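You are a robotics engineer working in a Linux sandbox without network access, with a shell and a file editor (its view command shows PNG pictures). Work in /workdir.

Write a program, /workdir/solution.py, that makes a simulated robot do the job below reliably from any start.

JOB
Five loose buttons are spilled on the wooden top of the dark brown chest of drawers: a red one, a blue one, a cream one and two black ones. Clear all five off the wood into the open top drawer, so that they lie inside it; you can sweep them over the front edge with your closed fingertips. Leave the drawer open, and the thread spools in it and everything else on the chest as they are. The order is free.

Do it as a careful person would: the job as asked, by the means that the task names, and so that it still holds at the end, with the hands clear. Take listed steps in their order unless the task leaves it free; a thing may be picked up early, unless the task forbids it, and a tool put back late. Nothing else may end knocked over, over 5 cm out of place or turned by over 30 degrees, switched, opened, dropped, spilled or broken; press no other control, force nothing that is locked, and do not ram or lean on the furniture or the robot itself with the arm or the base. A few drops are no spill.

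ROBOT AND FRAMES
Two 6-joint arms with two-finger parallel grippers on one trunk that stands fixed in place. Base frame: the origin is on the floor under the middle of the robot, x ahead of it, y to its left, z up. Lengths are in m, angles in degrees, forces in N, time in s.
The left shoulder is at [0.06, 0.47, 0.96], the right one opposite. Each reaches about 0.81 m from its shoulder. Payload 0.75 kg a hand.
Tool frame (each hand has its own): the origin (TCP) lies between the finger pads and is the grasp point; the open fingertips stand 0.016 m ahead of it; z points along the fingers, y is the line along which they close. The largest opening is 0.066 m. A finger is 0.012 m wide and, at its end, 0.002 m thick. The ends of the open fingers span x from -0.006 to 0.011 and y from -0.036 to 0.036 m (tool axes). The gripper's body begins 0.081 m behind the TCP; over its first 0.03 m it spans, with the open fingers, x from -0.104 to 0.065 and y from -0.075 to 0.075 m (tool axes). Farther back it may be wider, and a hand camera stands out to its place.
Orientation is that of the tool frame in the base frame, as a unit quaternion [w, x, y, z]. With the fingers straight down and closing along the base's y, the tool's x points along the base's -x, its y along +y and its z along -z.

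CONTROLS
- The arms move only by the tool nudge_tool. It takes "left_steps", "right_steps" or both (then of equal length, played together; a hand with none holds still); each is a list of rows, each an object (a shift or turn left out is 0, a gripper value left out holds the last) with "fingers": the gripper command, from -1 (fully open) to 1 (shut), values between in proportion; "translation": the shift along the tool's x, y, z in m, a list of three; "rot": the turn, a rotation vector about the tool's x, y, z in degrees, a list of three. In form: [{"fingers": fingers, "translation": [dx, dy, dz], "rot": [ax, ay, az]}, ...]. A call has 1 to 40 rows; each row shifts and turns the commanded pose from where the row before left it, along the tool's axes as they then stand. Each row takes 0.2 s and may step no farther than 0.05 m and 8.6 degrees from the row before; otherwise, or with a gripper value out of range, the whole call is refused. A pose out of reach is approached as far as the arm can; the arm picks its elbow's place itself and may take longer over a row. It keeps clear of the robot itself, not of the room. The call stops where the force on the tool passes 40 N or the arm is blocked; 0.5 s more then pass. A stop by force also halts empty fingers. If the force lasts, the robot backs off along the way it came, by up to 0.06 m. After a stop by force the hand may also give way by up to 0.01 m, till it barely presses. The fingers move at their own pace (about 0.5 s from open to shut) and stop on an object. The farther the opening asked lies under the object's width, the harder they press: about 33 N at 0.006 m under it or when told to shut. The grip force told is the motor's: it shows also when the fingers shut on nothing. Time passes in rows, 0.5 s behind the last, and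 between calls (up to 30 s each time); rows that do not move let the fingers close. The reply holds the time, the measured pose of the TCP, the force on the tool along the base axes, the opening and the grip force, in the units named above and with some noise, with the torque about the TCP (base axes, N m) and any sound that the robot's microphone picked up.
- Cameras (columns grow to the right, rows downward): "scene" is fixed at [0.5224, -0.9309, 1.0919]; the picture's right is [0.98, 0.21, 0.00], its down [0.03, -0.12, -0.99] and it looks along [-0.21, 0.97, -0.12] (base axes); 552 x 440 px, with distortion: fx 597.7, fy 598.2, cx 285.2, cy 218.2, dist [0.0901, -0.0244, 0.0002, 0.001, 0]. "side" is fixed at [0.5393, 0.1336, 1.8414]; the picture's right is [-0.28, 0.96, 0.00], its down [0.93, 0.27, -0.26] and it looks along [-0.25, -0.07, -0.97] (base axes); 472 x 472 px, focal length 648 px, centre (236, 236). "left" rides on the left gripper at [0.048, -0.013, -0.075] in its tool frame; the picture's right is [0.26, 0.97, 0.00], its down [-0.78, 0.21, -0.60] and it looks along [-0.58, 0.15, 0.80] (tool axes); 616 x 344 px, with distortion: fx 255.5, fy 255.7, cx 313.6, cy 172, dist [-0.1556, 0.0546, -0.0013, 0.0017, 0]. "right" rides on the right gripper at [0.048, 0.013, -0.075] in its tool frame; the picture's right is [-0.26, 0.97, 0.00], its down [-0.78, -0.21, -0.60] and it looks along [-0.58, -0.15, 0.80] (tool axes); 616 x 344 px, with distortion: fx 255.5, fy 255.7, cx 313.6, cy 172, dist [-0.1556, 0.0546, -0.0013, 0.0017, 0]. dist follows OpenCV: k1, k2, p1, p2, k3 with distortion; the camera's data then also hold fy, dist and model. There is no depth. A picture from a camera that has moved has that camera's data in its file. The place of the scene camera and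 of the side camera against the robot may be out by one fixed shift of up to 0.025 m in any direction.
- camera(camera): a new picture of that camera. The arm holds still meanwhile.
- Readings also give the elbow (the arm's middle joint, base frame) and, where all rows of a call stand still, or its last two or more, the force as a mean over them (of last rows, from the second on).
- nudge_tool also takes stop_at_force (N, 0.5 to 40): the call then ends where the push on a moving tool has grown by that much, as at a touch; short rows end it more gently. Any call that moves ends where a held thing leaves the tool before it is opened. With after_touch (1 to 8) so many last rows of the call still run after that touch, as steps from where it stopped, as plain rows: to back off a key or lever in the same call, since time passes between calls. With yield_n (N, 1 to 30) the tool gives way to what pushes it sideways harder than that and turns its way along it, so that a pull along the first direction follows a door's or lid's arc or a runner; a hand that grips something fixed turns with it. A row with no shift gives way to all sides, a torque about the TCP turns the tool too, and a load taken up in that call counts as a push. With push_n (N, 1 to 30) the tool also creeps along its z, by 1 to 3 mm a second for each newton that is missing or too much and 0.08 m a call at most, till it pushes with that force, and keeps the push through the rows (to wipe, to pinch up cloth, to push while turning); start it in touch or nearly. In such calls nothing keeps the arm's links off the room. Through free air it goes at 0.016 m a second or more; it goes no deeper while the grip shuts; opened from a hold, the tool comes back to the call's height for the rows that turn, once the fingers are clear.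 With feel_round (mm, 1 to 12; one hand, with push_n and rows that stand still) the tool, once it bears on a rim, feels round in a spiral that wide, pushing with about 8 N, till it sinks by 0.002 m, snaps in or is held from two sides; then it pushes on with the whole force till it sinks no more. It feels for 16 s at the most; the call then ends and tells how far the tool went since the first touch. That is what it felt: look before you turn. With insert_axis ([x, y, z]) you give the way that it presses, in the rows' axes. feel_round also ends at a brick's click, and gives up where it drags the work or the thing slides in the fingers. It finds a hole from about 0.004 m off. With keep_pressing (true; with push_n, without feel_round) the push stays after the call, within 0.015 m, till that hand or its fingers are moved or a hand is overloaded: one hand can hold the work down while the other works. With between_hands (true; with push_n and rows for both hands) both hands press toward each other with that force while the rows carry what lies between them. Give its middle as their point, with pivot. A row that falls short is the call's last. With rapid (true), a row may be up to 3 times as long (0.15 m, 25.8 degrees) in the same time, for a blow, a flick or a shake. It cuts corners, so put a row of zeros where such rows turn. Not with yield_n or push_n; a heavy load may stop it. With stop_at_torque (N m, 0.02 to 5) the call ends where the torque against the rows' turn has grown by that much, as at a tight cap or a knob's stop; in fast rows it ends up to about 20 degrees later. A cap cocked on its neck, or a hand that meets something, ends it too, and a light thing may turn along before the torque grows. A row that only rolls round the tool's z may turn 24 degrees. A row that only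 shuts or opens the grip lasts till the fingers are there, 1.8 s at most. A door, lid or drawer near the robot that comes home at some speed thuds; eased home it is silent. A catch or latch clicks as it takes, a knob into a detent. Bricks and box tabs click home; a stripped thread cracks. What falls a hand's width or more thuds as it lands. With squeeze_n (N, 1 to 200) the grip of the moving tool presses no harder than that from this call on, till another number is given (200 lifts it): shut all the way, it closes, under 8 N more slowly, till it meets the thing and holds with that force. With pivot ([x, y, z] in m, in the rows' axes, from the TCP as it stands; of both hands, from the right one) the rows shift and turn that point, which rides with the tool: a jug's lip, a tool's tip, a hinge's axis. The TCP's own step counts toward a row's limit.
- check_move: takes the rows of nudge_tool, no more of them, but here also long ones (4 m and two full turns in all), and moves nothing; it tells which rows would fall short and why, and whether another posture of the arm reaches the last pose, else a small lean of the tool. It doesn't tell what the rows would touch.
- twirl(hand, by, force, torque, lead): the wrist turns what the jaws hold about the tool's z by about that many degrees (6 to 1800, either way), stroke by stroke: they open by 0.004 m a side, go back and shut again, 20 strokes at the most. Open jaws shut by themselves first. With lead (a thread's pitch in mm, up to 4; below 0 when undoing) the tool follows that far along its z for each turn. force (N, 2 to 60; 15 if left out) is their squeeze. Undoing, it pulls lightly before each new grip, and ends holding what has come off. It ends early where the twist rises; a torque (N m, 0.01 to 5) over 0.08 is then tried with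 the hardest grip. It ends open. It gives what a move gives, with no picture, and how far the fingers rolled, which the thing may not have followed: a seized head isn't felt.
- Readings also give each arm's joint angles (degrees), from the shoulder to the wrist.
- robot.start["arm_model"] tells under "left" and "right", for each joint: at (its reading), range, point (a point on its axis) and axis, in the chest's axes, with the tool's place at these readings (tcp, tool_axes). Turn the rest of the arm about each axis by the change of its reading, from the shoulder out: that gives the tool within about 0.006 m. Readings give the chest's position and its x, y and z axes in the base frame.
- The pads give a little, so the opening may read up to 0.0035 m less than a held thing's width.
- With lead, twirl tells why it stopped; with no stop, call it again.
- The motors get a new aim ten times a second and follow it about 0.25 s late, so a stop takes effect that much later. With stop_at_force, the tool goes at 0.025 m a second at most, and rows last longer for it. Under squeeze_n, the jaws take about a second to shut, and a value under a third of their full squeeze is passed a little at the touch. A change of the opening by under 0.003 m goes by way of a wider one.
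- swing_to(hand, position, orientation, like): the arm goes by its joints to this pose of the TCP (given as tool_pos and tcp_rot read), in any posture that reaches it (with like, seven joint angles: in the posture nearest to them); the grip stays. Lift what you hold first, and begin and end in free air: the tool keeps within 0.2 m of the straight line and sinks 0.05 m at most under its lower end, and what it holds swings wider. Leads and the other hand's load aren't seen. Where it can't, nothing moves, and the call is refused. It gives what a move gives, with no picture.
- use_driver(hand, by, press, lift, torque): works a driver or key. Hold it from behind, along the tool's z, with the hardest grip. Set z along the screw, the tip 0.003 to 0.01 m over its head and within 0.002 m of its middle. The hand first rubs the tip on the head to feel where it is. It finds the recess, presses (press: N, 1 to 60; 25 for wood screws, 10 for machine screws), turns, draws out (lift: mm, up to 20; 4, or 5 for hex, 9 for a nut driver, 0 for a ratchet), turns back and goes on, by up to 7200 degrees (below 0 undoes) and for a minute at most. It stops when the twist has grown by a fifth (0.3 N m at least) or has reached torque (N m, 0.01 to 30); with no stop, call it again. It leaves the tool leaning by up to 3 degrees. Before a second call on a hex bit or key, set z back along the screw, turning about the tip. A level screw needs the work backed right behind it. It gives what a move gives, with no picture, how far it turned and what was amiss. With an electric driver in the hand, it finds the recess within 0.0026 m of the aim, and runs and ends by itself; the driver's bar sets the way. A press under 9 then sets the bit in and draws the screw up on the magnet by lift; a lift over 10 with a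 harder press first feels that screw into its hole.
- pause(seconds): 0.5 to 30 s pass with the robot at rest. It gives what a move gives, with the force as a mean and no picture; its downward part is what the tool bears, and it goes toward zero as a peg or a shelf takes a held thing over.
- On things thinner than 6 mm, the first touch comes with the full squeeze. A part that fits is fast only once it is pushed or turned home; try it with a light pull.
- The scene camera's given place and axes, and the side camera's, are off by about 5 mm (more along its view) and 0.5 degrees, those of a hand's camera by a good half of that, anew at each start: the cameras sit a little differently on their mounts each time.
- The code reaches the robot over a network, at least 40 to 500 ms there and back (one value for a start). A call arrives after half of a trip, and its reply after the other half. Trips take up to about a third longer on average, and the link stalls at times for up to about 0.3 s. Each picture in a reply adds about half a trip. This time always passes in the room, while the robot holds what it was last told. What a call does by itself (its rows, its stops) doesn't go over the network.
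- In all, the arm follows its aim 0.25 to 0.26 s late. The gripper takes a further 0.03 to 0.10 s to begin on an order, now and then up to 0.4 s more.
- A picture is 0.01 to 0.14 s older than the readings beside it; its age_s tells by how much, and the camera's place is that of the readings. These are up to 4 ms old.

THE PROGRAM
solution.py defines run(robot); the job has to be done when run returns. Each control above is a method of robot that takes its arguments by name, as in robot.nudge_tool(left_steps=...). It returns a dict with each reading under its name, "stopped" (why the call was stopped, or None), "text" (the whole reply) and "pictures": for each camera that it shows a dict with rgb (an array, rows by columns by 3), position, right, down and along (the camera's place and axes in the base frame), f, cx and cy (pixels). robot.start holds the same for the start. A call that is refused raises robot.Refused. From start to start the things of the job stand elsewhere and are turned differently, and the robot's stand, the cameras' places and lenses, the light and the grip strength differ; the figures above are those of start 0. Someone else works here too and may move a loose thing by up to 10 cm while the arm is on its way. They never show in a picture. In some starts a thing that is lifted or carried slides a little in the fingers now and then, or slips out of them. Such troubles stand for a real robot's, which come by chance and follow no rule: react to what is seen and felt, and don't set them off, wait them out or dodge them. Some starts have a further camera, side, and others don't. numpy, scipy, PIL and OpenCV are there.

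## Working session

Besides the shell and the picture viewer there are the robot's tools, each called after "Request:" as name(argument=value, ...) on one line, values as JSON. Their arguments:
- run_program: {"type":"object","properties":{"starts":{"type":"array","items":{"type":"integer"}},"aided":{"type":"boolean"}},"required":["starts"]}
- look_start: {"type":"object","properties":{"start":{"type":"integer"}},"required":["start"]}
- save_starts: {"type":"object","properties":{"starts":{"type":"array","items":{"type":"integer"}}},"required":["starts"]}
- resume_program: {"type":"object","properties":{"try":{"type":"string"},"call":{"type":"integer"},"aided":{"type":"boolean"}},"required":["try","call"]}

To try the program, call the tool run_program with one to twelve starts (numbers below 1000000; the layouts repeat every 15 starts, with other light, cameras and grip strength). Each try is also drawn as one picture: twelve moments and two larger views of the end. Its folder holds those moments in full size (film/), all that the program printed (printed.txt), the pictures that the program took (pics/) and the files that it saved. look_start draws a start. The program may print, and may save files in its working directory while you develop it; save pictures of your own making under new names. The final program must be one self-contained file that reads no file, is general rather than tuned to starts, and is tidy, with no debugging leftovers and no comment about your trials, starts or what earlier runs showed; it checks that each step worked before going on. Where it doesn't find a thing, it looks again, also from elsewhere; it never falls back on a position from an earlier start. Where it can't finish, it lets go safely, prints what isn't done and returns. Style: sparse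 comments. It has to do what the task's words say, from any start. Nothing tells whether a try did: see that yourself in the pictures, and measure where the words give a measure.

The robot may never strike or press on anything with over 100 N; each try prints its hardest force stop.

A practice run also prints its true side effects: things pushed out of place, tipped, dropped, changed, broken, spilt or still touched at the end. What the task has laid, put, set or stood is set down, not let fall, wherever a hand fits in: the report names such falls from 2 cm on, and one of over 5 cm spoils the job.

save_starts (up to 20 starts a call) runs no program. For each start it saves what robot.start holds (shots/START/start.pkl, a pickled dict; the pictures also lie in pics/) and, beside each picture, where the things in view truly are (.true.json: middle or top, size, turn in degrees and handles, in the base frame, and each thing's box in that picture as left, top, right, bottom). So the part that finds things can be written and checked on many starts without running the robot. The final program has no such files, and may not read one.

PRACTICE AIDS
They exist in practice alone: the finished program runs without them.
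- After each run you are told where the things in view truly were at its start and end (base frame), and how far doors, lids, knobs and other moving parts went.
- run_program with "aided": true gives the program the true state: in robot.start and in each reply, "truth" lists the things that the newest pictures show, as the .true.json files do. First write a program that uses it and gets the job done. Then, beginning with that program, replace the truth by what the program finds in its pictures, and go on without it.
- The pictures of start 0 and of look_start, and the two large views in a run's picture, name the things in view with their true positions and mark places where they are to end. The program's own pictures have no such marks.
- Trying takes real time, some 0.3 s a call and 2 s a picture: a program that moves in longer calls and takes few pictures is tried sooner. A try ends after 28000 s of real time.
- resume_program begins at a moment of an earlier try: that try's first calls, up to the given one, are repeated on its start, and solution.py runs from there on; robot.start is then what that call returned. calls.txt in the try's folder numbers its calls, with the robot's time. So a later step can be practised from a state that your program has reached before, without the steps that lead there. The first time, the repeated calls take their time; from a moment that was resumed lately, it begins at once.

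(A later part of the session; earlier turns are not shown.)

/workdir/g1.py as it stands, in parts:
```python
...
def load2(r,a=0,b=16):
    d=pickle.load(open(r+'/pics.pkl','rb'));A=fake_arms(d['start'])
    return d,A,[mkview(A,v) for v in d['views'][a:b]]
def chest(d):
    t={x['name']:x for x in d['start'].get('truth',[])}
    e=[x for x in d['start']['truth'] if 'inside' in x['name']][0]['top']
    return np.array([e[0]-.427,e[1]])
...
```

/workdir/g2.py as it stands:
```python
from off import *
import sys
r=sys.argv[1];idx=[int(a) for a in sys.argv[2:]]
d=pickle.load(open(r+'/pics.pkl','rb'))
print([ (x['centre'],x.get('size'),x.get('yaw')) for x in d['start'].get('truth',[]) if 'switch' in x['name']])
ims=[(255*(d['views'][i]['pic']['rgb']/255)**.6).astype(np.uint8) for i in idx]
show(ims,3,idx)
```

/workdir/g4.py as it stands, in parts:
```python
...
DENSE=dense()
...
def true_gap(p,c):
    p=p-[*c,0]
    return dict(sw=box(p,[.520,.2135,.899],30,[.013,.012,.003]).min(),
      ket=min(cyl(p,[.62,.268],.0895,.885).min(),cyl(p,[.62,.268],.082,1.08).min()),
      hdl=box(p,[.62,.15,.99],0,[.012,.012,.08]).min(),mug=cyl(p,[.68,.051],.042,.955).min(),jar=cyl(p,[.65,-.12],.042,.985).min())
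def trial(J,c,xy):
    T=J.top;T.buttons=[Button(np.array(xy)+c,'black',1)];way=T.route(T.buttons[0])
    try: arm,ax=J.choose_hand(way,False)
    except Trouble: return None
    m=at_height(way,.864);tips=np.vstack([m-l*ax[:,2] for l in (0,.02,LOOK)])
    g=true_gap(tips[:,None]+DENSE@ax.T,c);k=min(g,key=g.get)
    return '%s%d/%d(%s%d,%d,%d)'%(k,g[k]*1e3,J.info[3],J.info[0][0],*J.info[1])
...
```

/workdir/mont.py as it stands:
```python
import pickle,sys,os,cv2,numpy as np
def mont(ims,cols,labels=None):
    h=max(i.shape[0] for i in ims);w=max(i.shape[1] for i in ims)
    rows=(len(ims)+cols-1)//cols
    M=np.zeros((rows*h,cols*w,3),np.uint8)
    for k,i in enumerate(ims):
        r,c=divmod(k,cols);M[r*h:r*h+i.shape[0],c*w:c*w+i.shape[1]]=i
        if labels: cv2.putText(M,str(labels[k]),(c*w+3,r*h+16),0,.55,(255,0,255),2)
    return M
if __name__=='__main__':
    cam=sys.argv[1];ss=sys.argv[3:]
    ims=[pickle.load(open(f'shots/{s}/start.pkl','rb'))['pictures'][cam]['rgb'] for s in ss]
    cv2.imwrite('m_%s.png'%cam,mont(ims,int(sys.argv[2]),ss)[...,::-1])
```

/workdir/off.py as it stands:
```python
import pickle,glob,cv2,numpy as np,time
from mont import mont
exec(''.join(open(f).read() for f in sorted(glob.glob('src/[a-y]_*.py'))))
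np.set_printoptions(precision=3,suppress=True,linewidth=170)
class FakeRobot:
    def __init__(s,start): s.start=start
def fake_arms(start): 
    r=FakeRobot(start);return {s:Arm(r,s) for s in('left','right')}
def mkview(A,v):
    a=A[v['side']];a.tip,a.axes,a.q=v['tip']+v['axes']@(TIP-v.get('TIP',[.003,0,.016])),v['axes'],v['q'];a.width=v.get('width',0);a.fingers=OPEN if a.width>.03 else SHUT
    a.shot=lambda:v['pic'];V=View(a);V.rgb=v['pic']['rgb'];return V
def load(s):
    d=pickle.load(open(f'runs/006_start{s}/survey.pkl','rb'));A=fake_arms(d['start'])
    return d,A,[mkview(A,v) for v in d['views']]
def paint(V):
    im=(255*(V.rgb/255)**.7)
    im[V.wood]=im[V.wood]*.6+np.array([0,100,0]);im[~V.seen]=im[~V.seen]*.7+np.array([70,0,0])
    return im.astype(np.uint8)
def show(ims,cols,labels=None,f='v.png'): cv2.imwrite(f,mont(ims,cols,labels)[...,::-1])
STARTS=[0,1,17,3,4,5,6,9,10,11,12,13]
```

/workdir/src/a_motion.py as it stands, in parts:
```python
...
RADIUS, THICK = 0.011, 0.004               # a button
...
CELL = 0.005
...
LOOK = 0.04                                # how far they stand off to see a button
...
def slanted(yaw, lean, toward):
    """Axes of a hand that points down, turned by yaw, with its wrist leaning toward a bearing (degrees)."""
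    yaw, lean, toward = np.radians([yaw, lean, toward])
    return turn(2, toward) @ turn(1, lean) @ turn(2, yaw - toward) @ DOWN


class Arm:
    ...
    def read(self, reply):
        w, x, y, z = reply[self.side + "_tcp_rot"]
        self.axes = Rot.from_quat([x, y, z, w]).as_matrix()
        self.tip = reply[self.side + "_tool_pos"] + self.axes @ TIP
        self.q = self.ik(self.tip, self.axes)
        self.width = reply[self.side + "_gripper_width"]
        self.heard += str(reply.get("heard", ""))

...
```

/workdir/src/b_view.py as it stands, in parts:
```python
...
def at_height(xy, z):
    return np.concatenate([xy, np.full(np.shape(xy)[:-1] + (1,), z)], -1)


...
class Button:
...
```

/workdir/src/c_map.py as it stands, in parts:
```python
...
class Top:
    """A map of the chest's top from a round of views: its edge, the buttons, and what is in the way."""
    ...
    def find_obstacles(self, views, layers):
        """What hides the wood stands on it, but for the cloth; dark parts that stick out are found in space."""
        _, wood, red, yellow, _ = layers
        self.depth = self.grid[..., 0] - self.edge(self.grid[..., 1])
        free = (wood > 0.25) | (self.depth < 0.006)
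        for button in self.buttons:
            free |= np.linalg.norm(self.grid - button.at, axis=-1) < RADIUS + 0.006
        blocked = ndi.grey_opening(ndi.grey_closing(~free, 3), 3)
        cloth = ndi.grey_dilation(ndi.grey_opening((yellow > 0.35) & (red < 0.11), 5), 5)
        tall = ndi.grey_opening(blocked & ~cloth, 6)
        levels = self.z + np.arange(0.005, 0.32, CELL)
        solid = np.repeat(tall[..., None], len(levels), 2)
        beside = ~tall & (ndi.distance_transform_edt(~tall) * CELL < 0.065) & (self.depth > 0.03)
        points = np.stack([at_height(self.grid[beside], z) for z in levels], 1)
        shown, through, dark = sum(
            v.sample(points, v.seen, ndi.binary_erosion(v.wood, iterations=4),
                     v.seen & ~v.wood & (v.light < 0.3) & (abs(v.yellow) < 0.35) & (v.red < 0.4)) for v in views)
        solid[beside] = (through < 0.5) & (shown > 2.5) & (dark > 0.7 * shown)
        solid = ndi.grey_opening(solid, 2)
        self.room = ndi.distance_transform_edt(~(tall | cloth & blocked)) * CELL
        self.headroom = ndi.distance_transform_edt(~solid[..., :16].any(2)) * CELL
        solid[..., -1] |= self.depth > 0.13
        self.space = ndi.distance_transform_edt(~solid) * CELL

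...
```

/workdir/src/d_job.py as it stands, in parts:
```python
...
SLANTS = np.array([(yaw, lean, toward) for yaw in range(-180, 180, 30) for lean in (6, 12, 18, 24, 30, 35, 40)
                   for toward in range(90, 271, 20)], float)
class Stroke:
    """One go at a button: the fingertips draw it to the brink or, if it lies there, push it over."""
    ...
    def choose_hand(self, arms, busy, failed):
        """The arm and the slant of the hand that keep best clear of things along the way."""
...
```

Request:
run_program(starts=[116,107,108,111,112,114,117,119], aided=true)

```text
start 116: the program ran to its end; ended at 329 s after 235 calls; force stops 0; side effects: none; picture: runs/011_start116/film.png
truly, at the start (base frame, m): button middle [0.495, 0.019, 0.862], turned -150.0 degrees; top chest drawer inside top [0.427, 0.1, 0.643], turned -90.0 degrees; button middle [0.419, -0.021, 0.862], turned -40.0 degrees; button middle [0.451, 0.184, 0.862], turned -173.0 degrees; button middle [0.608, 0.134, 0.862], turned -79.0 degrees; button middle [0.503, 0.323, 0.862], turned 42.0 degrees; kettle switch middle [0.523, 0.313, 0.898], turned to 0.0 degrees (shut 0.0, open 14.0); kettle lid middle [0.621, 0.365, 1.075], turned to -0.0 degrees (shut 0.0, open 82.0); kettle middle [0.62, 0.337, 0.974], turned -90.0 degrees; kettle base middle [0.62, 0.368, 0.871], turned -90.0 degrees; mug middle [0.68, 0.132, 0.907], turned -90.0 degrees; lid middle [0.65, -0.02, 0.974], turned -90.0 degrees; top chest drawer middle [0.364, 0.1, 0.691], slid to 0.18 (shut 0.0, open 0.343); thread spool middle [0.387, 0.31, 0.665], turned 95.0 degrees; yerba jar middle [0.65, -0.02, 0.919], turned -90.0 degrees
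truly, at the end (base frame, m): button middle [0.452, 0.103, 0.644], turned 131.0 degrees; top chest drawer inside top [0.427, 0.1, 0.643], turned -90.0 degrees; button middle [0.365, 0.024, 0.644], turned -50.0 degrees; button middle [0.356, 0.137, 0.644], turned -162.0 degrees; button middle [0.315, 0.133, 0.644], turned -95.0 degrees; button middle [0.365, 0.394, 0.644], turned 144.0 degrees; kettle switch middle [0.524, 0.312, 0.898], turned to -0.0 degrees (shut 0.0, open 14.0); kettle lid middle [0.621, 0.365, 1.075], turned to -0.0 degrees (shut 0.0, open 82.0); kettle middle [0.621, 0.337, 0.974], turned -90.0 degrees; kettle base middle [0.62, 0.368, 0.871], turned -90.0 degrees
truly, parts that move: kettle switch turns from 0 (shut) to 14 (open) degrees: 0 at the start, 0 to 14 on the way, -0 at the end; kettle lid turns from 0 (shut) to 82 (open) degrees: -0 at the start, -0 to -0 on the way, -0 at the end; top chest drawer slides from 0 (shut) to 343 (open) mm: 180 at the start, 180 to 180 on the way, 180 at the end; desk lamp switch slides from 0 (shut) to 2 (open) mm: -0 at the start, -0 to -0 on the way, -0 at the end
All five buttons are swept into the drawer.

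start 107: the program ran to its end; ended at 323 s after 211 calls; force stops 0; side effects: none; picture: runs/011_start107/film.png
truly, at the start (base frame, m): button middle [0.476, -0.086, 0.862], turned 156.0 degrees; top chest drawer inside top [0.427, 0.05, 0.643], turned -90.0 degrees; button middle [0.399, -0.015, 0.862], turned 146.0 degrees; button middle [0.464, 0.016, 0.862], turned -42.0 degrees; button middle [0.425, 0.059, 0.862], turned -177.0 degrees; button middle [0.569, 0.185, 0.862], turned 32.0 degrees; kettle switch middle [0.524, 0.262, 0.898], turned to 0.0 degrees (shut 0.0, open 14.0); kettle middle [0.62, 0.286, 0.974], turned -90.0 degrees; kettle lid middle [0.621, 0.314, 1.075], turned to -0.0 degrees (shut 0.0, open 82.0); kettle base middle [0.62, 0.318, 0.871], turned -90.0 degrees; mug middle [0.68, 0.082, 0.907], turned -90.0 degrees; thread spool middle [0.387, 0.26, 0.665], turned 95.0 degrees; top chest drawer middle [0.364, 0.05, 0.691], slid to 0.18 (shut 0.0, open 0.343); lid middle [0.65, -0.07, 0.974], turned -90.0 degrees; yerba jar middle [0.65, -0.07, 0.919], turned -90.0 degrees; thread spool middle [0.457, -0.01, 0.665], turned 78.0 degrees
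truly, at the end (base frame, m): button middle [0.353, -0.012, 0.644], turned 168.0 degrees; top chest drawer inside top [0.427, 0.05, 0.643], turned -90.0 degrees; button middle [0.417, -0.019, 0.644], turned 152.0 degrees; button middle [0.376, 0.011, 0.654], turned -90.0 degrees; button middle [0.473, 0.057, 0.644], turned -6.0 degrees; button middle [0.275, 0.124, 0.644], turned 13.0 degrees; kettle switch middle [0.524, 0.262, 0.898], turned to 0.0 degrees (shut 0.0, open 14.0); kettle lid middle [0.621, 0.314, 1.075], turned to -0.0 degrees (shut 0.0, open 82.0); kettle middle [0.62, 0.286, 0.974], turned -90.0 degrees; yellow rag middle [0.493, -0.192, 0.863], its own corners [[0.404, -0.12, 0.863], [0.422, -0.277, 0.863], [0.578, -0.262, 0.866], [0.561, -0.106, 0.863]], 100% lying open
truly, parts that move: kettle switch turns from 0 (shut) to 14 (open) degrees: 0 at the start, 0 to 0 on the way, 0 at the end; kettle lid turns from 0 (shut) to 82 (open) degrees: -0 at the start, -0 to -0 on the way, -0 at the end; top chest drawer slides from 0 (shut) to 343 (open) mm: 180 at the start, 180 to 180 on the way, 180 at the end; desk lamp switch slides from 0 (shut) to 2 (open) mm: -0 at the start, -0 to -0 on the way, -0 at the end
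All five buttons are swept into the drawer.

start 108: the program ran to its end; ended at 372 s after 265 calls; force stops 0; side effects: none; picture: runs/011_start108/film.png
truly, at the start (base frame, m): button middle [0.562, -0.07, 0.862], turned 136.0 degrees; top chest drawer inside top [0.427, 0.0, 0.643], turned -90.0 degrees; button middle [0.526, -0.026, 0.862], turned -131.0 degrees; button middle [0.506, 0.078, 0.862], turned -61.0 degrees; button middle [0.408, 0.082, 0.862], turned 122.0 degrees; button middle [0.456, 0.176, 0.862], turned -34.0 degrees; kettle switch middle [0.523, 0.213, 0.898], turned to 0.0 degrees (shut 0.0, open 14.0); kettle middle [0.62, 0.237, 0.974], turned -90.0 degrees; kettle lid middle [0.621, 0.265, 1.075], turned to -0.0 degrees (shut 0.0, open 82.0); kettle base middle [0.62, 0.268, 0.871], turned -90.0 degrees; thread spool middle [0.387, 0.21, 0.665], turned 95.0 degrees; mug middle [0.68, 0.032, 0.907], turned -90.0 degrees; top chest drawer middle [0.364, 0.0, 0.691], slid to 0.18 (shut 0.0, open 0.343); lid middle [0.65, -0.12, 0.974], turned -90.0 degrees; yerba jar middle [0.65, -0.12, 0.919], turned -90.0 degrees; kettle base cord middle [0.786, 0.128, 0.883]
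truly, at the end (base frame, m): button middle [0.4, 0.02, 0.644], turned 96.0 degrees; top chest drawer inside top [0.427, 0.0, 0.643], turned -90.0 degrees; button middle [0.41, -0.066, 0.644], turned -52.0 degrees; button middle [0.363, -0.001, 0.644], turned -116.0 degrees; button middle [0.398, 0.082, 0.644], turned 124.0 degrees; button middle [0.418, 0.113, 0.644], turned -111.0 degrees; yellow rag middle [0.493, -0.242, 0.863], its own corners [[0.404, -0.17, 0.863], [0.422, -0.327, 0.863], [0.578, -0.312, 0.866], [0.561, -0.156, 0.863]], 100% lying open; kettle lid middle [0.621, 0.265, 1.075], turned to -0.0 degrees (shut 0.0, open 82.0); kettle switch middle [0.523, 0.213, 0.898], turned to 0.0 degrees (shut 0.0, open 14.0)
truly, parts that move: kettle switch turns from 0 (shut) to 14 (open) degrees: 0 at the start, 0 to 0 on the way, 0 at the end; kettle lid turns from 0 (shut) to 82 (open) degrees: -0 at the start, -0 to -0 on the way, -0 at the end; top chest drawer slides from 0 (shut) to 343 (open) mm: 180 at the start, 180 to 180 on the way, 180 at the end; desk lamp switch slides from 0 (shut) to 2 (open) mm: -0 at the start, -0 to -0 on the way, -0 at the end
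All five buttons are swept into the drawer.

start 111: the program ran to its end; ended at 368 s after 243 calls; force stops 0; side effects: none; picture: runs/011_start111/film.png
truly, at the start (base frame, m): button middle [0.431, -0.047, 0.862], turned -171.0 degrees; top chest drawer inside top [0.427, 0.05, 0.643], turned -90.0 degrees; button middle [0.554, -0.069, 0.862], turned 173.0 degrees; button middle [0.463, 0.167, 0.862], turned 27.0 degrees; button middle [0.459, 0.04, 0.862], turned 41.0 degrees; button middle [0.448, 0.307, 0.862], turned -153.0 degrees; kettle switch middle [0.524, 0.262, 0.898], turned to 0.0 degrees (shut 0.0, open 14.0); yellow rag middle [0.493, -0.192, 0.863], its own corners [[0.404, -0.12, 0.863], [0.422, -0.277, 0.863], [0.578, -0.262, 0.866], [0.561, -0.106, 0.863]], 100% lying open; kettle middle [0.62, 0.286, 0.974], turned -90.0 degrees; kettle lid middle [0.621, 0.314, 1.075], turned to -0.0 degrees (shut 0.0, open 82.0); lid middle [0.65, -0.07, 0.974], turned -90.0 degrees; yerba jar middle [0.65, -0.07, 0.919], turned -90.0 degrees; kettle base middle [0.62, 0.318, 0.871], turned -90.0 degrees; top chest drawer middle [0.364, 0.05, 0.691], slid to 0.18 (shut 0.0, open 0.343); thread spool middle [0.367, -0.12, 0.665], turned -120.0 degrees; mug middle [0.68, 0.082, 0.907], turned -90.0 degrees
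truly, at the end (base frame, m): button middle [0.385, 0.011, 0.644], turned -152.0 degrees; top chest drawer inside top [0.427, 0.05, 0.643], turned -90.0 degrees; button middle [0.339, 0.023, 0.644], turned 166.0 degrees; button middle [0.362, 0.167, 0.644], turned 17.0 degrees; button middle [0.337, 0.052, 0.654], turned 159.0 degrees; button middle [0.417, 0.324, 0.644], turned -52.0 degrees; kettle switch middle [0.524, 0.262, 0.898], turned to 0.0 degrees (shut 0.0, open 14.0); kettle lid middle [0.621, 0.314, 1.075], turned to -0.0 degrees (shut 0.0, open 82.0); kettle middle [0.62, 0.286, 0.974], turned -90.0 degrees; yellow rag middle [0.493, -0.192, 0.863], its own corners [[0.404, -0.12, 0.863], [0.422, -0.277, 0.863], [0.578, -0.262, 0.866], [0.561, -0.106, 0.863]], 100% lying open
truly, parts that move: kettle switch turns from 0 (shut) to 14 (open) degrees: 0 at the start, 0 to 0 on the way, 0 at the end; kettle lid turns from 0 (shut) to 82 (open) degrees: -0 at the start, -0 to -0 on the way, -0 at the end; top chest drawer slides from 0 (shut) to 343 (open) mm: 180 at the start, 180 to 180 on the way, 180 at the end; desk lamp switch slides from 0 (shut) to 2 (open) mm: -0 at the start, -0 to -0 on the way, -0 at the end
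All five buttons are swept into the drawer.

start 112: the program ran to its end; ended at 243 s after 188 calls; force stops 0; side effects: none; picture: runs/011_start112/film.png
truly, at the start (base frame, m): button middle [0.565, -0.057, 0.862], turned 31.0 degrees; top chest drawer inside top [0.427, 0.0, 0.643], turned -90.0 degrees; button middle [0.517, -0.091, 0.862], turned 64.0 degrees; button middle [0.423, -0.03, 0.862], turned -21.0 degrees; button middle [0.504, -0.032, 0.862], turned -72.0 degrees; button middle [0.407, 0.023, 0.862], turned -114.0 degrees; kettle switch middle [0.523, 0.212, 0.898], turned to 0.0 degrees (shut 0.0, open 14.0); yellow rag middle [0.493, -0.242, 0.863], its own corners [[0.404, -0.17, 0.863], [0.422, -0.327, 0.863], [0.578, -0.312, 0.866], [0.561, -0.156, 0.863]], 100% lying open; kettle middle [0.62, 0.236, 0.974], turned -90.0 degrees; kettle lid middle [0.621, 0.264, 1.075], turned to -0.0 degrees (shut 0.0, open 82.0); lid middle [0.65, -0.12, 0.974], turned -90.0 degrees; kettle base middle [0.62, 0.268, 0.871], turned -90.0 degrees; top chest drawer middle [0.364, 0.0, 0.691], slid to 0.18 (shut 0.0, open 0.343); thread spool middle [0.387, 0.21, 0.665], turned 95.0 degrees; yerba jar middle [0.65, -0.12, 0.919], turned -90.0 degrees; mug middle [0.68, 0.032, 0.907], turned -90.0 degrees
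truly, at the end (base frame, m): button middle [0.32, -0.014, 0.644], turned 171.0 degrees; top chest drawer inside top [0.427, 0.0, 0.643], turned -90.0 degrees; button middle [0.263, -0.017, 0.654], turned 91.0 degrees; button middle [0.394, -0.006, 0.644], turned -162.0 degrees; button middle [0.358, -0.017, 0.644], turned -53.0 degrees; button middle [0.345, 0.021, 0.644], turned -102.0 degrees; yellow rag middle [0.493, -0.242, 0.863], its own corners [[0.404, -0.17, 0.863], [0.422, -0.327, 0.863], [0.578, -0.312, 0.866], [0.561, -0.156, 0.863]], 100% lying open; kettle lid middle [0.621, 0.264, 1.075], turned to -0.0 degrees (shut 0.0, open 82.0); kettle switch middle [0.523, 0.212, 0.898], turned to 0.0 degrees (shut 0.0, open 14.0)
truly, parts that move: kettle switch turns from 0 (shut) to 14 (open) degrees: 0 at the start, 0 to 0 on the way, 0 at the end; kettle lid turns from 0 (shut) to 82 (open) degrees: -0 at the start, -0 to -0 on the way, -0 at the end; top chest drawer slides from 0 (shut) to 343 (open) mm: 180 at the start, 180 to 180 on the way, 180 at the end; desk lamp switch slides from 0 (shut) to 2 (open) mm: -0 at the start, -0 to -0 on the way, -0 at the end
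All five buttons are swept into the drawer.

start 114: the program ran to its end; ended at 520 s after 364 calls; force stops 0; side effects: none; picture: runs/011_start114/film.png
truly, at the start (base frame, m): button middle [0.559, -0.054, 0.862], turned -91.0 degrees; top chest drawer inside top [0.427, 0.05, 0.643], turned -90.0 degrees; button middle [0.534, 0.139, 0.862], turned 51.0 degrees; button middle [0.527, 0.019, 0.862], turned -173.0 degrees; button middle [0.451, 0.159, 0.862], turned 47.0 degrees; button middle [0.485, 0.11, 0.862], turned -1.0 degrees; kettle switch middle [0.524, 0.262, 0.898], turned to 0.0 degrees (shut 0.0, open 14.0); kettle lid middle [0.621, 0.314, 1.075], turned to -0.0 degrees (shut 0.0, open 82.0); kettle middle [0.62, 0.286, 0.974], turned -90.0 degrees; kettle base middle [0.62, 0.318, 0.871], turned -90.0 degrees; mug middle [0.68, 0.082, 0.907], turned -90.0 degrees
truly, at the end (base frame, m): button middle [0.294, -0.014, 0.644], turned -88.0 degrees; top chest drawer inside top [0.427, 0.05, 0.643], turned -90.0 degrees; button middle [0.313, 0.14, 0.644], turned -69.0 degrees; button middle [0.493, 0.018, 0.644], turned -170.0 degrees; button middle [0.372, 0.075, 0.644], turned -179.0 degrees; button middle [0.377, 0.098, 0.644], turned 179.0 degrees; kettle switch middle [0.524, 0.262, 0.898], turned to 0.0 degrees (shut 0.0, open 14.0); kettle lid middle [0.621, 0.314, 1.075], turned to -0.0 degrees (shut 0.0, open 82.0); kettle middle [0.62, 0.286, 0.974], turned -90.0 degrees; yellow rag middle [0.493, -0.192, 0.863], its own corners [[0.404, -0.12, 0.863], [0.422, -0.277, 0.863], [0.578, -0.262, 0.866], [0.561, -0.106, 0.863]], 100% lying open
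truly, parts that move: kettle switch turns from 0 (shut) to 14 (open) degrees: 0 at the start, 0 to 0 on the way, 0 at the end; kettle lid turns from 0 (shut) to 82 (open) degrees: -0 at the start, -0 to -0 on the way, -0 at the end; top chest drawer slides from 0 (shut) to 343 (open) mm: 180 at the start, 180 to 180 on the way, 180 at the end; desk lamp switch slides from 0 (shut) to 2 (open) mm: -0 at the start, -0 to -0 on the way, -0 at the end
All five buttons are swept into the drawer.

start 117: the program ran to its end; ended at 468 s after 333 calls; force stops 0; side effects: none; picture: runs/011_start117/film.png
truly, at the start (base frame, m): button middle [0.53, 0.107, 0.862], turned 172.0 degrees; top chest drawer inside top [0.477, 0.1, 0.643], turned -90.0 degrees; button middle [0.485, 0.169, 0.862], turned -66.0 degrees; button middle [0.499, 0.084, 0.862], turned -121.0 degrees; button middle [0.511, 0.219, 0.862], turned -14.0 degrees; button middle [0.526, 0.14, 0.862], turned -146.0 degrees; kettle switch middle [0.574, 0.312, 0.898], turned to 0.0 degrees (shut 0.0, open 14.0); kettle lid middle [0.671, 0.364, 1.075], turned to -0.0 degrees (shut 0.0, open 82.0); yellow rag middle [0.543, -0.142, 0.863], its own corners [[0.454, -0.07, 0.863], [0.472, -0.227, 0.863], [0.628, -0.212, 0.866], [0.611, -0.056, 0.863]], 100% lying open; kettle middle [0.67, 0.336, 0.974], turned -90.0 degrees; kettle base middle [0.67, 0.368, 0.871], turned -90.0 degrees; lid middle [0.7, -0.02, 0.974], turned -90.0 degrees; top chest drawer middle [0.414, 0.1, 0.691], slid to 0.18 (shut 0.0, open 0.343); thread spool middle [0.417, -0.07, 0.665], turned -120.0 degrees; yerba jar middle [0.7, -0.02, 0.919], turned -90.0 degrees
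truly, at the end (base frame, m): button middle [0.329, 0.095, 0.644], turned 12.0 degrees; top chest drawer inside top [0.477, 0.1, 0.643], turned -90.0 degrees; button middle [0.338, 0.16, 0.644], turned 150.0 degrees; button middle [0.531, 0.086, 0.644], turned -123.0 degrees; button middle [0.487, 0.204, 0.644], turned -18.0 degrees; button middle [0.384, 0.112, 0.644], turned -105.0 degrees; kettle switch middle [0.574, 0.312, 0.898], turned to 0.0 degrees (shut 0.0, open 14.0); kettle lid middle [0.671, 0.364, 1.075], turned to -0.0 degrees (shut 0.0, open 82.0)
truly, parts that move: kettle switch turns from 0 (shut) to 14 (open) degrees: 0 at the start, 0 to 0 on the way, 0 at the end; kettle lid turns from 0 (shut) to 82 (open) degrees: -0 at the start, -0 to -0 on the way, -0 at the end; top chest drawer slides from 0 (shut) to 343 (open) mm: 180 at the start, 180 to 180 on the way, 180 at the end; desk lamp switch slides from 0 (shut) to 2 (open) mm: -0 at the start, -0 to -0 on the way, -0 at the end
All five buttons are swept into the drawer.

start 119: the program ran to its end; ended at 403 s after 247 calls; force stops 0; side effects: none; picture: runs/011_start119/film.png
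truly, at the start (base frame, m): button middle [0.408, 0.078, 0.862], turned -126.0 degrees; top chest drawer inside top [0.427, 0.1, 0.643], turned -90.0 degrees; button middle [0.429, 0.025, 0.862], turned 116.0 degrees; button middle [0.408, 0.194, 0.862], turned 77.0 degrees; button middle [0.51, 0.206, 0.862], turned 161.0 degrees; button middle [0.477, 0.326, 0.862], turned 129.0 degrees; kettle lid middle [0.621, 0.365, 1.075], turned to -0.0 degrees (shut 0.0, open 82.0); kettle switch middle [0.523, 0.313, 0.898], turned to 0.0 degrees (shut 0.0, open 14.0); kettle middle [0.62, 0.337, 0.974], turned -90.0 degrees; yellow rag middle [0.493, -0.142, 0.863], its own corners [[0.404, -0.07, 0.863], [0.422, -0.227, 0.863], [0.578, -0.212, 0.866], [0.561, -0.056, 0.863]], 100% lying open; kettle base middle [0.62, 0.368, 0.871], turned -90.0 degrees; top chest drawer middle [0.364, 0.1, 0.691], slid to 0.18 (shut 0.0, open 0.343); lid middle [0.65, -0.02, 0.974], turned -90.0 degrees; thread spool middle [0.367, -0.07, 0.665], turned -120.0 degrees; yerba jar middle [0.65, -0.02, 0.919], turned -90.0 degrees; thread spool middle [0.457, 0.04, 0.665], turned 78.0 degrees
truly, at the end (base frame, m): button middle [0.325, 0.078, 0.644], turned -125.0 degrees; top chest drawer inside top [0.427, 0.1, 0.643], turned -90.0 degrees; button middle [0.413, -0.009, 0.644], turned 178.0 degrees; button middle [0.284, 0.197, 0.644], turned 73.0 degrees; button middle [0.355, 0.19, 0.644], turned 146.0 degrees; button middle [0.395, 0.382, 0.644], turned 46.0 degrees; kettle switch middle [0.523, 0.313, 0.898], turned to 0.0 degrees (shut 0.0, open 14.0); kettle lid middle [0.621, 0.365, 1.075], turned to -0.0 degrees (shut 0.0, open 82.0); kettle middle [0.62, 0.337,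 0.974], turned -90.0 degrees; kettle base middle [0.62, 0.368, 0.871], turned -90.0 degrees
truly, parts that move: kettle lid turns from 0 (shut) to 82 (open) degrees: -0 at the start, -0 to -0 on the way, -0 at the end; kettle switch turns from 0 (shut) to 14 (open) degrees: 0 at the start, 0 to 0 on the way, 0 at the end; top chest drawer slides from 0 (shut) to 343 (open) mm: 180 at the start, 180 to 180 on the way, 180 at the end; desk lamp switch slides from 0 (shut) to 2 (open) mm: -0 at the start, -0 to -0 on the way, -0 at the end
All five buttons are swept into the drawer.
```

```bash
cd /workdir; head -1 runs/011_start116/log.txt | cut -c1-400; grep -A9 -E "^DRAW \[(49|50).{3} 32" runs/011_start116/log.txt | cut -c1-220
```

```text
SURVEY pic 16 z [859.7 387.7   0.4] [('cream', '[493.6  20. ]', 0.83), ('black', '[500.9 323.9]', 0.81), ('red', '[416.9 -19.1]', 0.8), ('blue', '[449.4 184.6]', 0.77), ('black', '[607.  135.4]', 0.75)] [('[-1.2  0.6  3.2]', '[-0.7  0.5  0.7]'), ('[2.8 0.9 1.6]', '[ 0.7 -0.5 -0.6]')]
DRAW [500.9 323.9] -> [407.7 400. ] 'left' [-150.   30.  210.] [0. 0.]
  sight pic 33 exp [500.9 323.9] got [501.1 328.3] tip [482.2 313.6 899.7] ('truth', '[503. 323. 862.]')
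  down [501.1 328.3] aim [501.1 328.3 859.2] tip [502.5 328.2 865.9] offset [-0.7  0.5 -0.4] [27.3, 25.6, 26.6, 26.7, 21.8, 18.5, 17.0, 15.7, 15.3]
  sight pic 34 exp [501.1 328.3] got [502.1 327.3] tip [502.5 328.2 865.9] ('truth', '[503. 323. 862.]')
  sight pic 35 exp [463.1 346.6] got [463.1 345.6] tip [463.1 346.6 865.7] ('truth', '[465. 341. 862.]')
  sight pic 36 exp [432.7 369.4] got [432.8 368.1] tip [432.7 369.4 865.8] ('truth', '[435. 364. 862.]')
  sight pic 37 exp [411.3 398.3] got [412.8 396.3] tip [411.3 398.3 865.6] ('truth', '[415. 392. 862.]')
  -> True black clickclick
PUSH [435.8 396.3] -> [387.9 396.3] 'left' [-90.  12. 170.] [23.  0.]
  sight pic 38 exp [412.8 396.3] got [411.5 396.5] tip [406.8 398.4 901.3] ('truth', '[414. 393. 862.]')
```

```bash
cd /workdir; python3 g2.py runs/011_start116 33 34 35; cp v.png v1.png; cat > g8.py <<'EOF'
from g1 import *
import sys
r=sys.argv[1]
d,A,V=load2(r);T=Top(list(A.values()),V);c=chest(d)
ims=[]
for k in range(0,12):
    S=T.space[...,k]==0;im=np.zeros(S.shape+(3,),np.uint8);im[S]=(200,200,200)
    s=14;im=cv2.resize(im,None,fx=s,fy=s,interpolation=0)
    def px(p): q=((np.array(p[:2])+c-T.grid[0,0])/CELL+.5)*s;return int(q[1]),int(q[0])
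    cv2.polylines(im,[np.array([px(p) for p in [(.503,.217),(.515,.197),(.537,.21),(.524,.23)]])],True,(255,0,0),1)
    cv2.circle(im,px((.62,.268)),int(.0895/CELL*s),(0,255,0),1);cv2.circle(im,px((.503,.223)),int(.011/CELL*s),(0,0,255),1)
    a,b=px((.47,.17)),px((.56,.32));ims.append(im[a[1]:b[1],a[0]:b[0]])
show(ims,4,[5+5*k for k in range(12)])
EOF
python3 g8.py runs/011_start116
```

```text
[([0.523, 0.313, 0.898], None, None)]
```

View /workdir/v1.png

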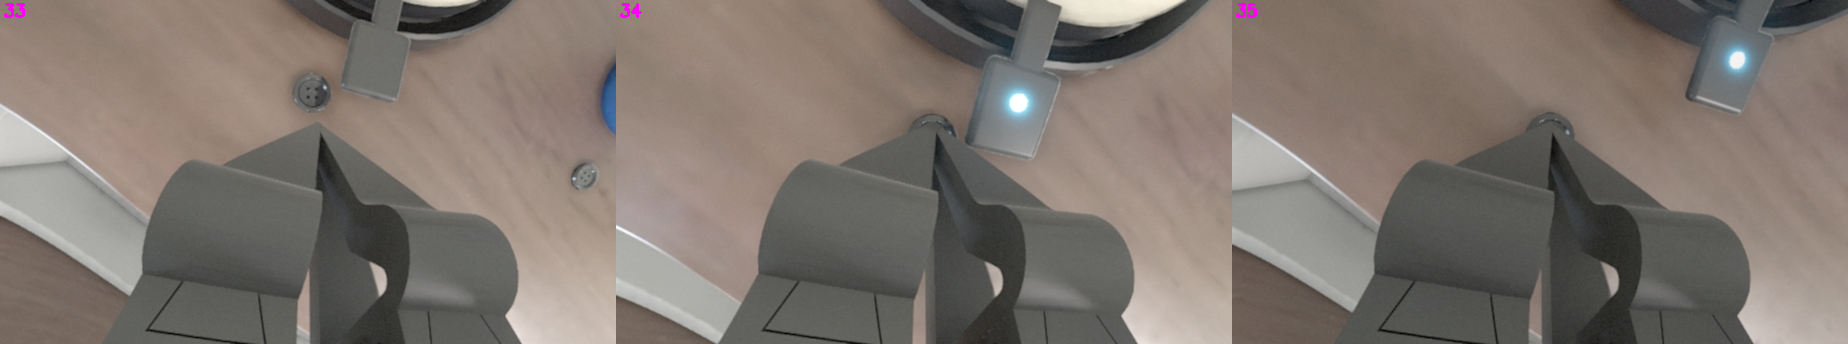

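View /workdir/v.png

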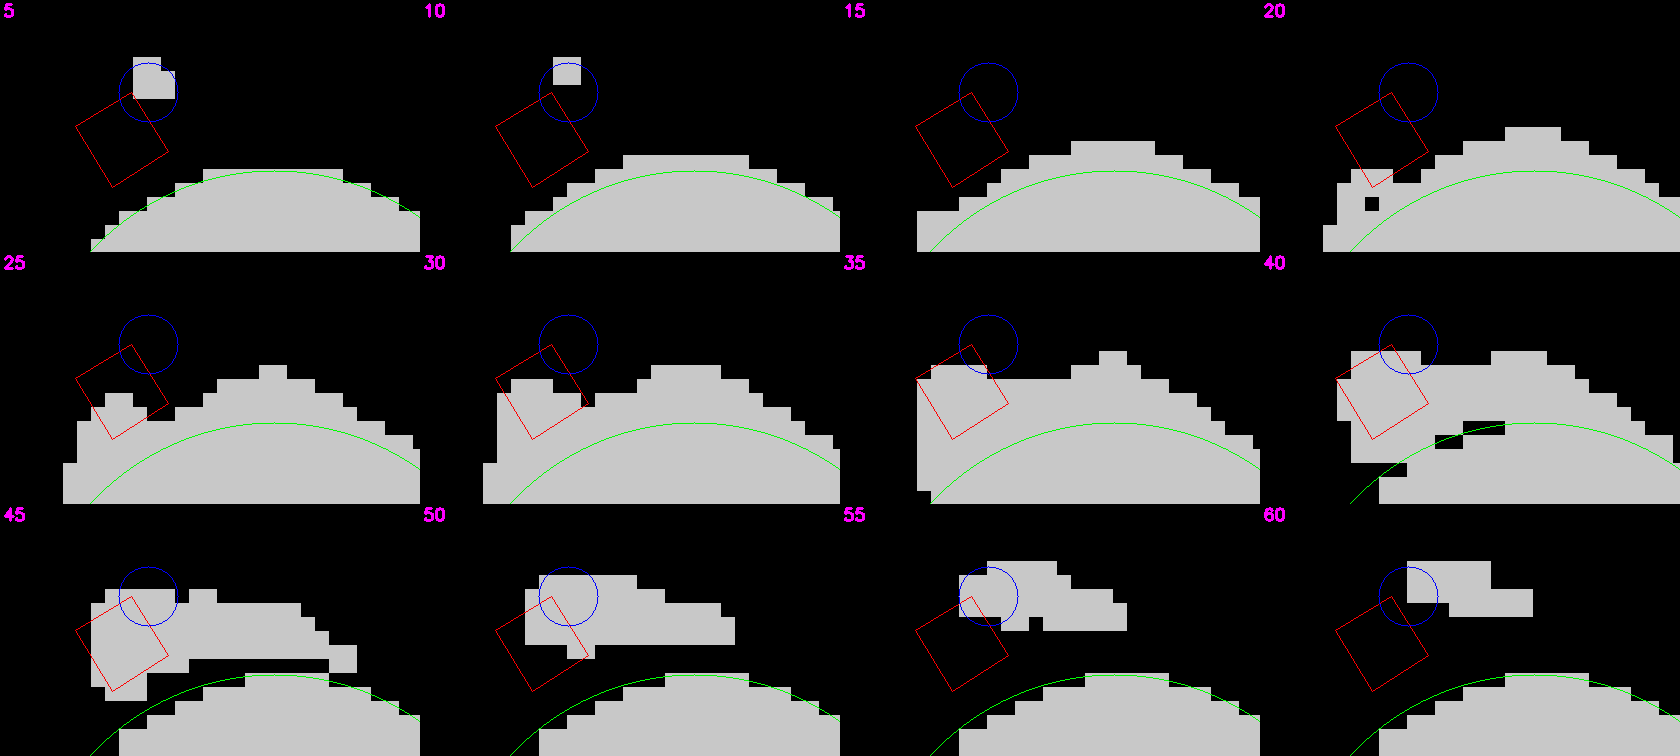

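```bash
cd /workdir; python3 - <<'EOF'
def sub(f,a,b):
    s=open(f).read();assert s.count(a)==1,(f,a,s.count(a));open(f,'w').write(s.replace(a,b))
c='src/c_map.py'
sub(c,'''        solid = ndi.grey_opening(solid, 2)
''','''        solid[..., :4] &= ~ndi.binary_dilation(buttons)[..., None]
        solid = ndi.grey_opening(solid, 2)
''')
sub(c,'''        free = (wood > 0.25) | (self.depth < 0.006)
        for button in self.buttons:
            free |= np.linalg.norm(self.grid - button.at, axis=-1) < RADIUS + 0.006
''','''        buttons = np.zeros(wood.shape, bool)
        for button in self.buttons:
            buttons |= np.linalg.norm(self.grid - button.at, axis=-1) < RADIUS + 0.006
        free = (wood > 0.25) | (self.depth < 0.006) | buttons
''')
EOF
cat > g1.py <<'EOF'
from off import *
import sys,os
RUNS=sorted(sum([glob.glob(f'runs/0{k}_*') for k in('09',10,11,12,13,14,15,16)],[]))
def load2(r,a=0,b=16):
    d=pickle.load(open(r+'/pics.pkl','rb'));A=fake_arms(d['start'])
    return d,A,[mkview(A,v) for v in d['views'][a:b]]
def chest(d):
    e=[x for x in d['start']['truth'] if 'inside' in x['name']][0]['top']
    return np.array([e[0]-.427,e[1]])
EOF
python3 - <<'EOF'
s=open('/workdir/g4.py').read()
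s=s[:s.index('def trial')]+'''
AX=np.array([slanted(*s) for s in SLANTS])
def trial(T,A,c,xy):
    T.buttons=[Button(np.array(xy)+c,'black',1)];s=Stroke(T,T.buttons[0])
    try: s.choose_hand(list(A.values()),None,[])
    except Trouble: return None
    ax=s.axes;m=at_height(s.way+s.beside,.864);tips=np.vstack([m-l*ax[:,2] for l in (0,.02,LOOK)])
    g=true_gap(tips[:,None]+DENSE@ax.T,c);k=min(g,key=g.get)
    return '%s%d(%s%d,%d,%d)'%(k,g[k]*1e3,s.arm.side[0],*SLANTS[((AX-ax)**2).sum((1,2)).argmin()])
def one(r):
    d,A,V=load2(r);T=Top(list(A.values()),V);c=chest(d)
    return ' '.join([r[14:]]+[str(trial(T,A,c,xy)) for xy in [(.503,.223),(.491,.205),(.478,.242),(.51,.18),(.505,.195),(.59,-.11),(.505,.25)]])
if __name__=='__main__':
  import multiprocessing as mp
  with mp.Pool(4) as p: print('\\n'.join(p.map(one,RUNS)))
'''
open('/workdir/g4.py','w').write(s)
EOF
nproc; OMP_NUM_THREADS=1 python3 g4.py
```

```text
2
1 sw5(l-150,35,210) sw13(l-150,24,210) sw23(l-180,30,210) sw9(l-90,30,210) sw6(l-120,30,210) jar7(r60,40,210) sw12(l-180,35,190)
3 sw6(l30,40,210) sw7(l-120,24,210) sw18(l-150,30,210) sw5(l-90,30,190) sw2(l-120,30,190) jar10(r150,35,190) ket6(l0,40,190)
0 sw8(l0,40,210) sw16(l-150,30,210) sw23(l-180,30,210) sw13(l-90,30,230) sw7(l-120,30,230) jar0(r60,35,190) sw12(l-180,35,190)
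10 sw8(l0,40,210) sw17(l-150,30,210) sw30(l-30,30,190) sw13(l-90,30,230) sw10(l-120,30,230) jar7(r60,40,210) ket13(l-180,40,130)
11 sw8(l30,40,210) sw16(l-150,30,210) sw32(l-30,35,190) sw13(l-90,30,230) sw10(l-120,30,250) jar12(r150,40,210) sw20(l-30,40,190)
13 sw10(l0,40,190) sw15(r60,35,210) sw30(l-60,35,170) sw11(r90,35,210) sw9(r60,40,210) jar11(r30,40,170) ket16(l-30,40,170)
17 sw8(l0,40,210) sw17(l-150,30,210) sw32(l-30,35,190) sw15(l-120,30,210) sw13(l-150,30,210) jar16(r-30,40,190) sw20(l-30,40,190)
4 sw10(l0,40,190) sw16(l-150,30,210) sw33(l-30,40,190) sw15(l-120,30,210) sw10(l-120,30,230) jar11(r60,40,210) sw20(l-30,40,190)
5 sw8(l0,40,210) sw16(l-150,30,210) sw32(l-30,35,190) sw13(l-90,30,230) sw10(l-120,30,230) jar8(r60,40,210) sw18(l-30,35,190)
8 sw8(l30,40,210) sw18(l-150,30,210) sw26(l-180,30,190) sw13(l-90,30,230) sw9(l-120,30,250) jar7(r150,35,210) sw20(l-30,40,190)
107 sw8(l-180,35,190) sw17(l-150,30,210) sw32(l-30,35,190) sw17(l-120,30,230) sw14(l-150,30,210) jar13(r120,40,170) sw20(l-30,40,190)
108 sw8(l0,40,210) sw13(l-150,24,210) sw15(l-150,24,210) sw9(l-90,30,210) sw6(l-120,30,210) jar0(r60,35,190) ket6(l0,40,190)
111 sw4(l-150,35,230) sw17(l-150,30,210) sw26(l-180,30,190) sw9(l-90,30,210) sw8(l-120,30,210) jar2(r60,35,210) sw14(l-180,40,190)
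112 sw8(l30,40,210) sw16(l-150,30,210) sw26(l-180,30,190) sw12(l-120,24,210) sw7(l-120,30,210) jar10(r60,40,210) ket6(l0,40,190)
114 sw10(l0,40,190) sw16(l-150,30,210) sw18(l-150,30,210) sw15(l-120,30,210) sw12(l-150,30,210) jar11(r-30,40,190) sw20(l-30,40,190)
116 sw10(l0,40,190) sw17(l-150,30,190) sw26(l-180,30,190) sw13(l-30,40,190) sw12(l-30,40,210) jar14(r150,40,210) sw20(l-30,40,190)
117 sw8(l0,40,210) sw16(l-150,30,230) sw23(l-180,30,210) sw9(l-90,30,210) sw8(l-120,30,210) None sw14(l-30,40,210)
119 sw8(l30,40,210) sw17(l-150,30,210) sw32(l-30,35,190) sw13(l-90,30,230) sw10(l-120,30,230) jar10(r60,40,190) sw12(l-180,35,190)
```

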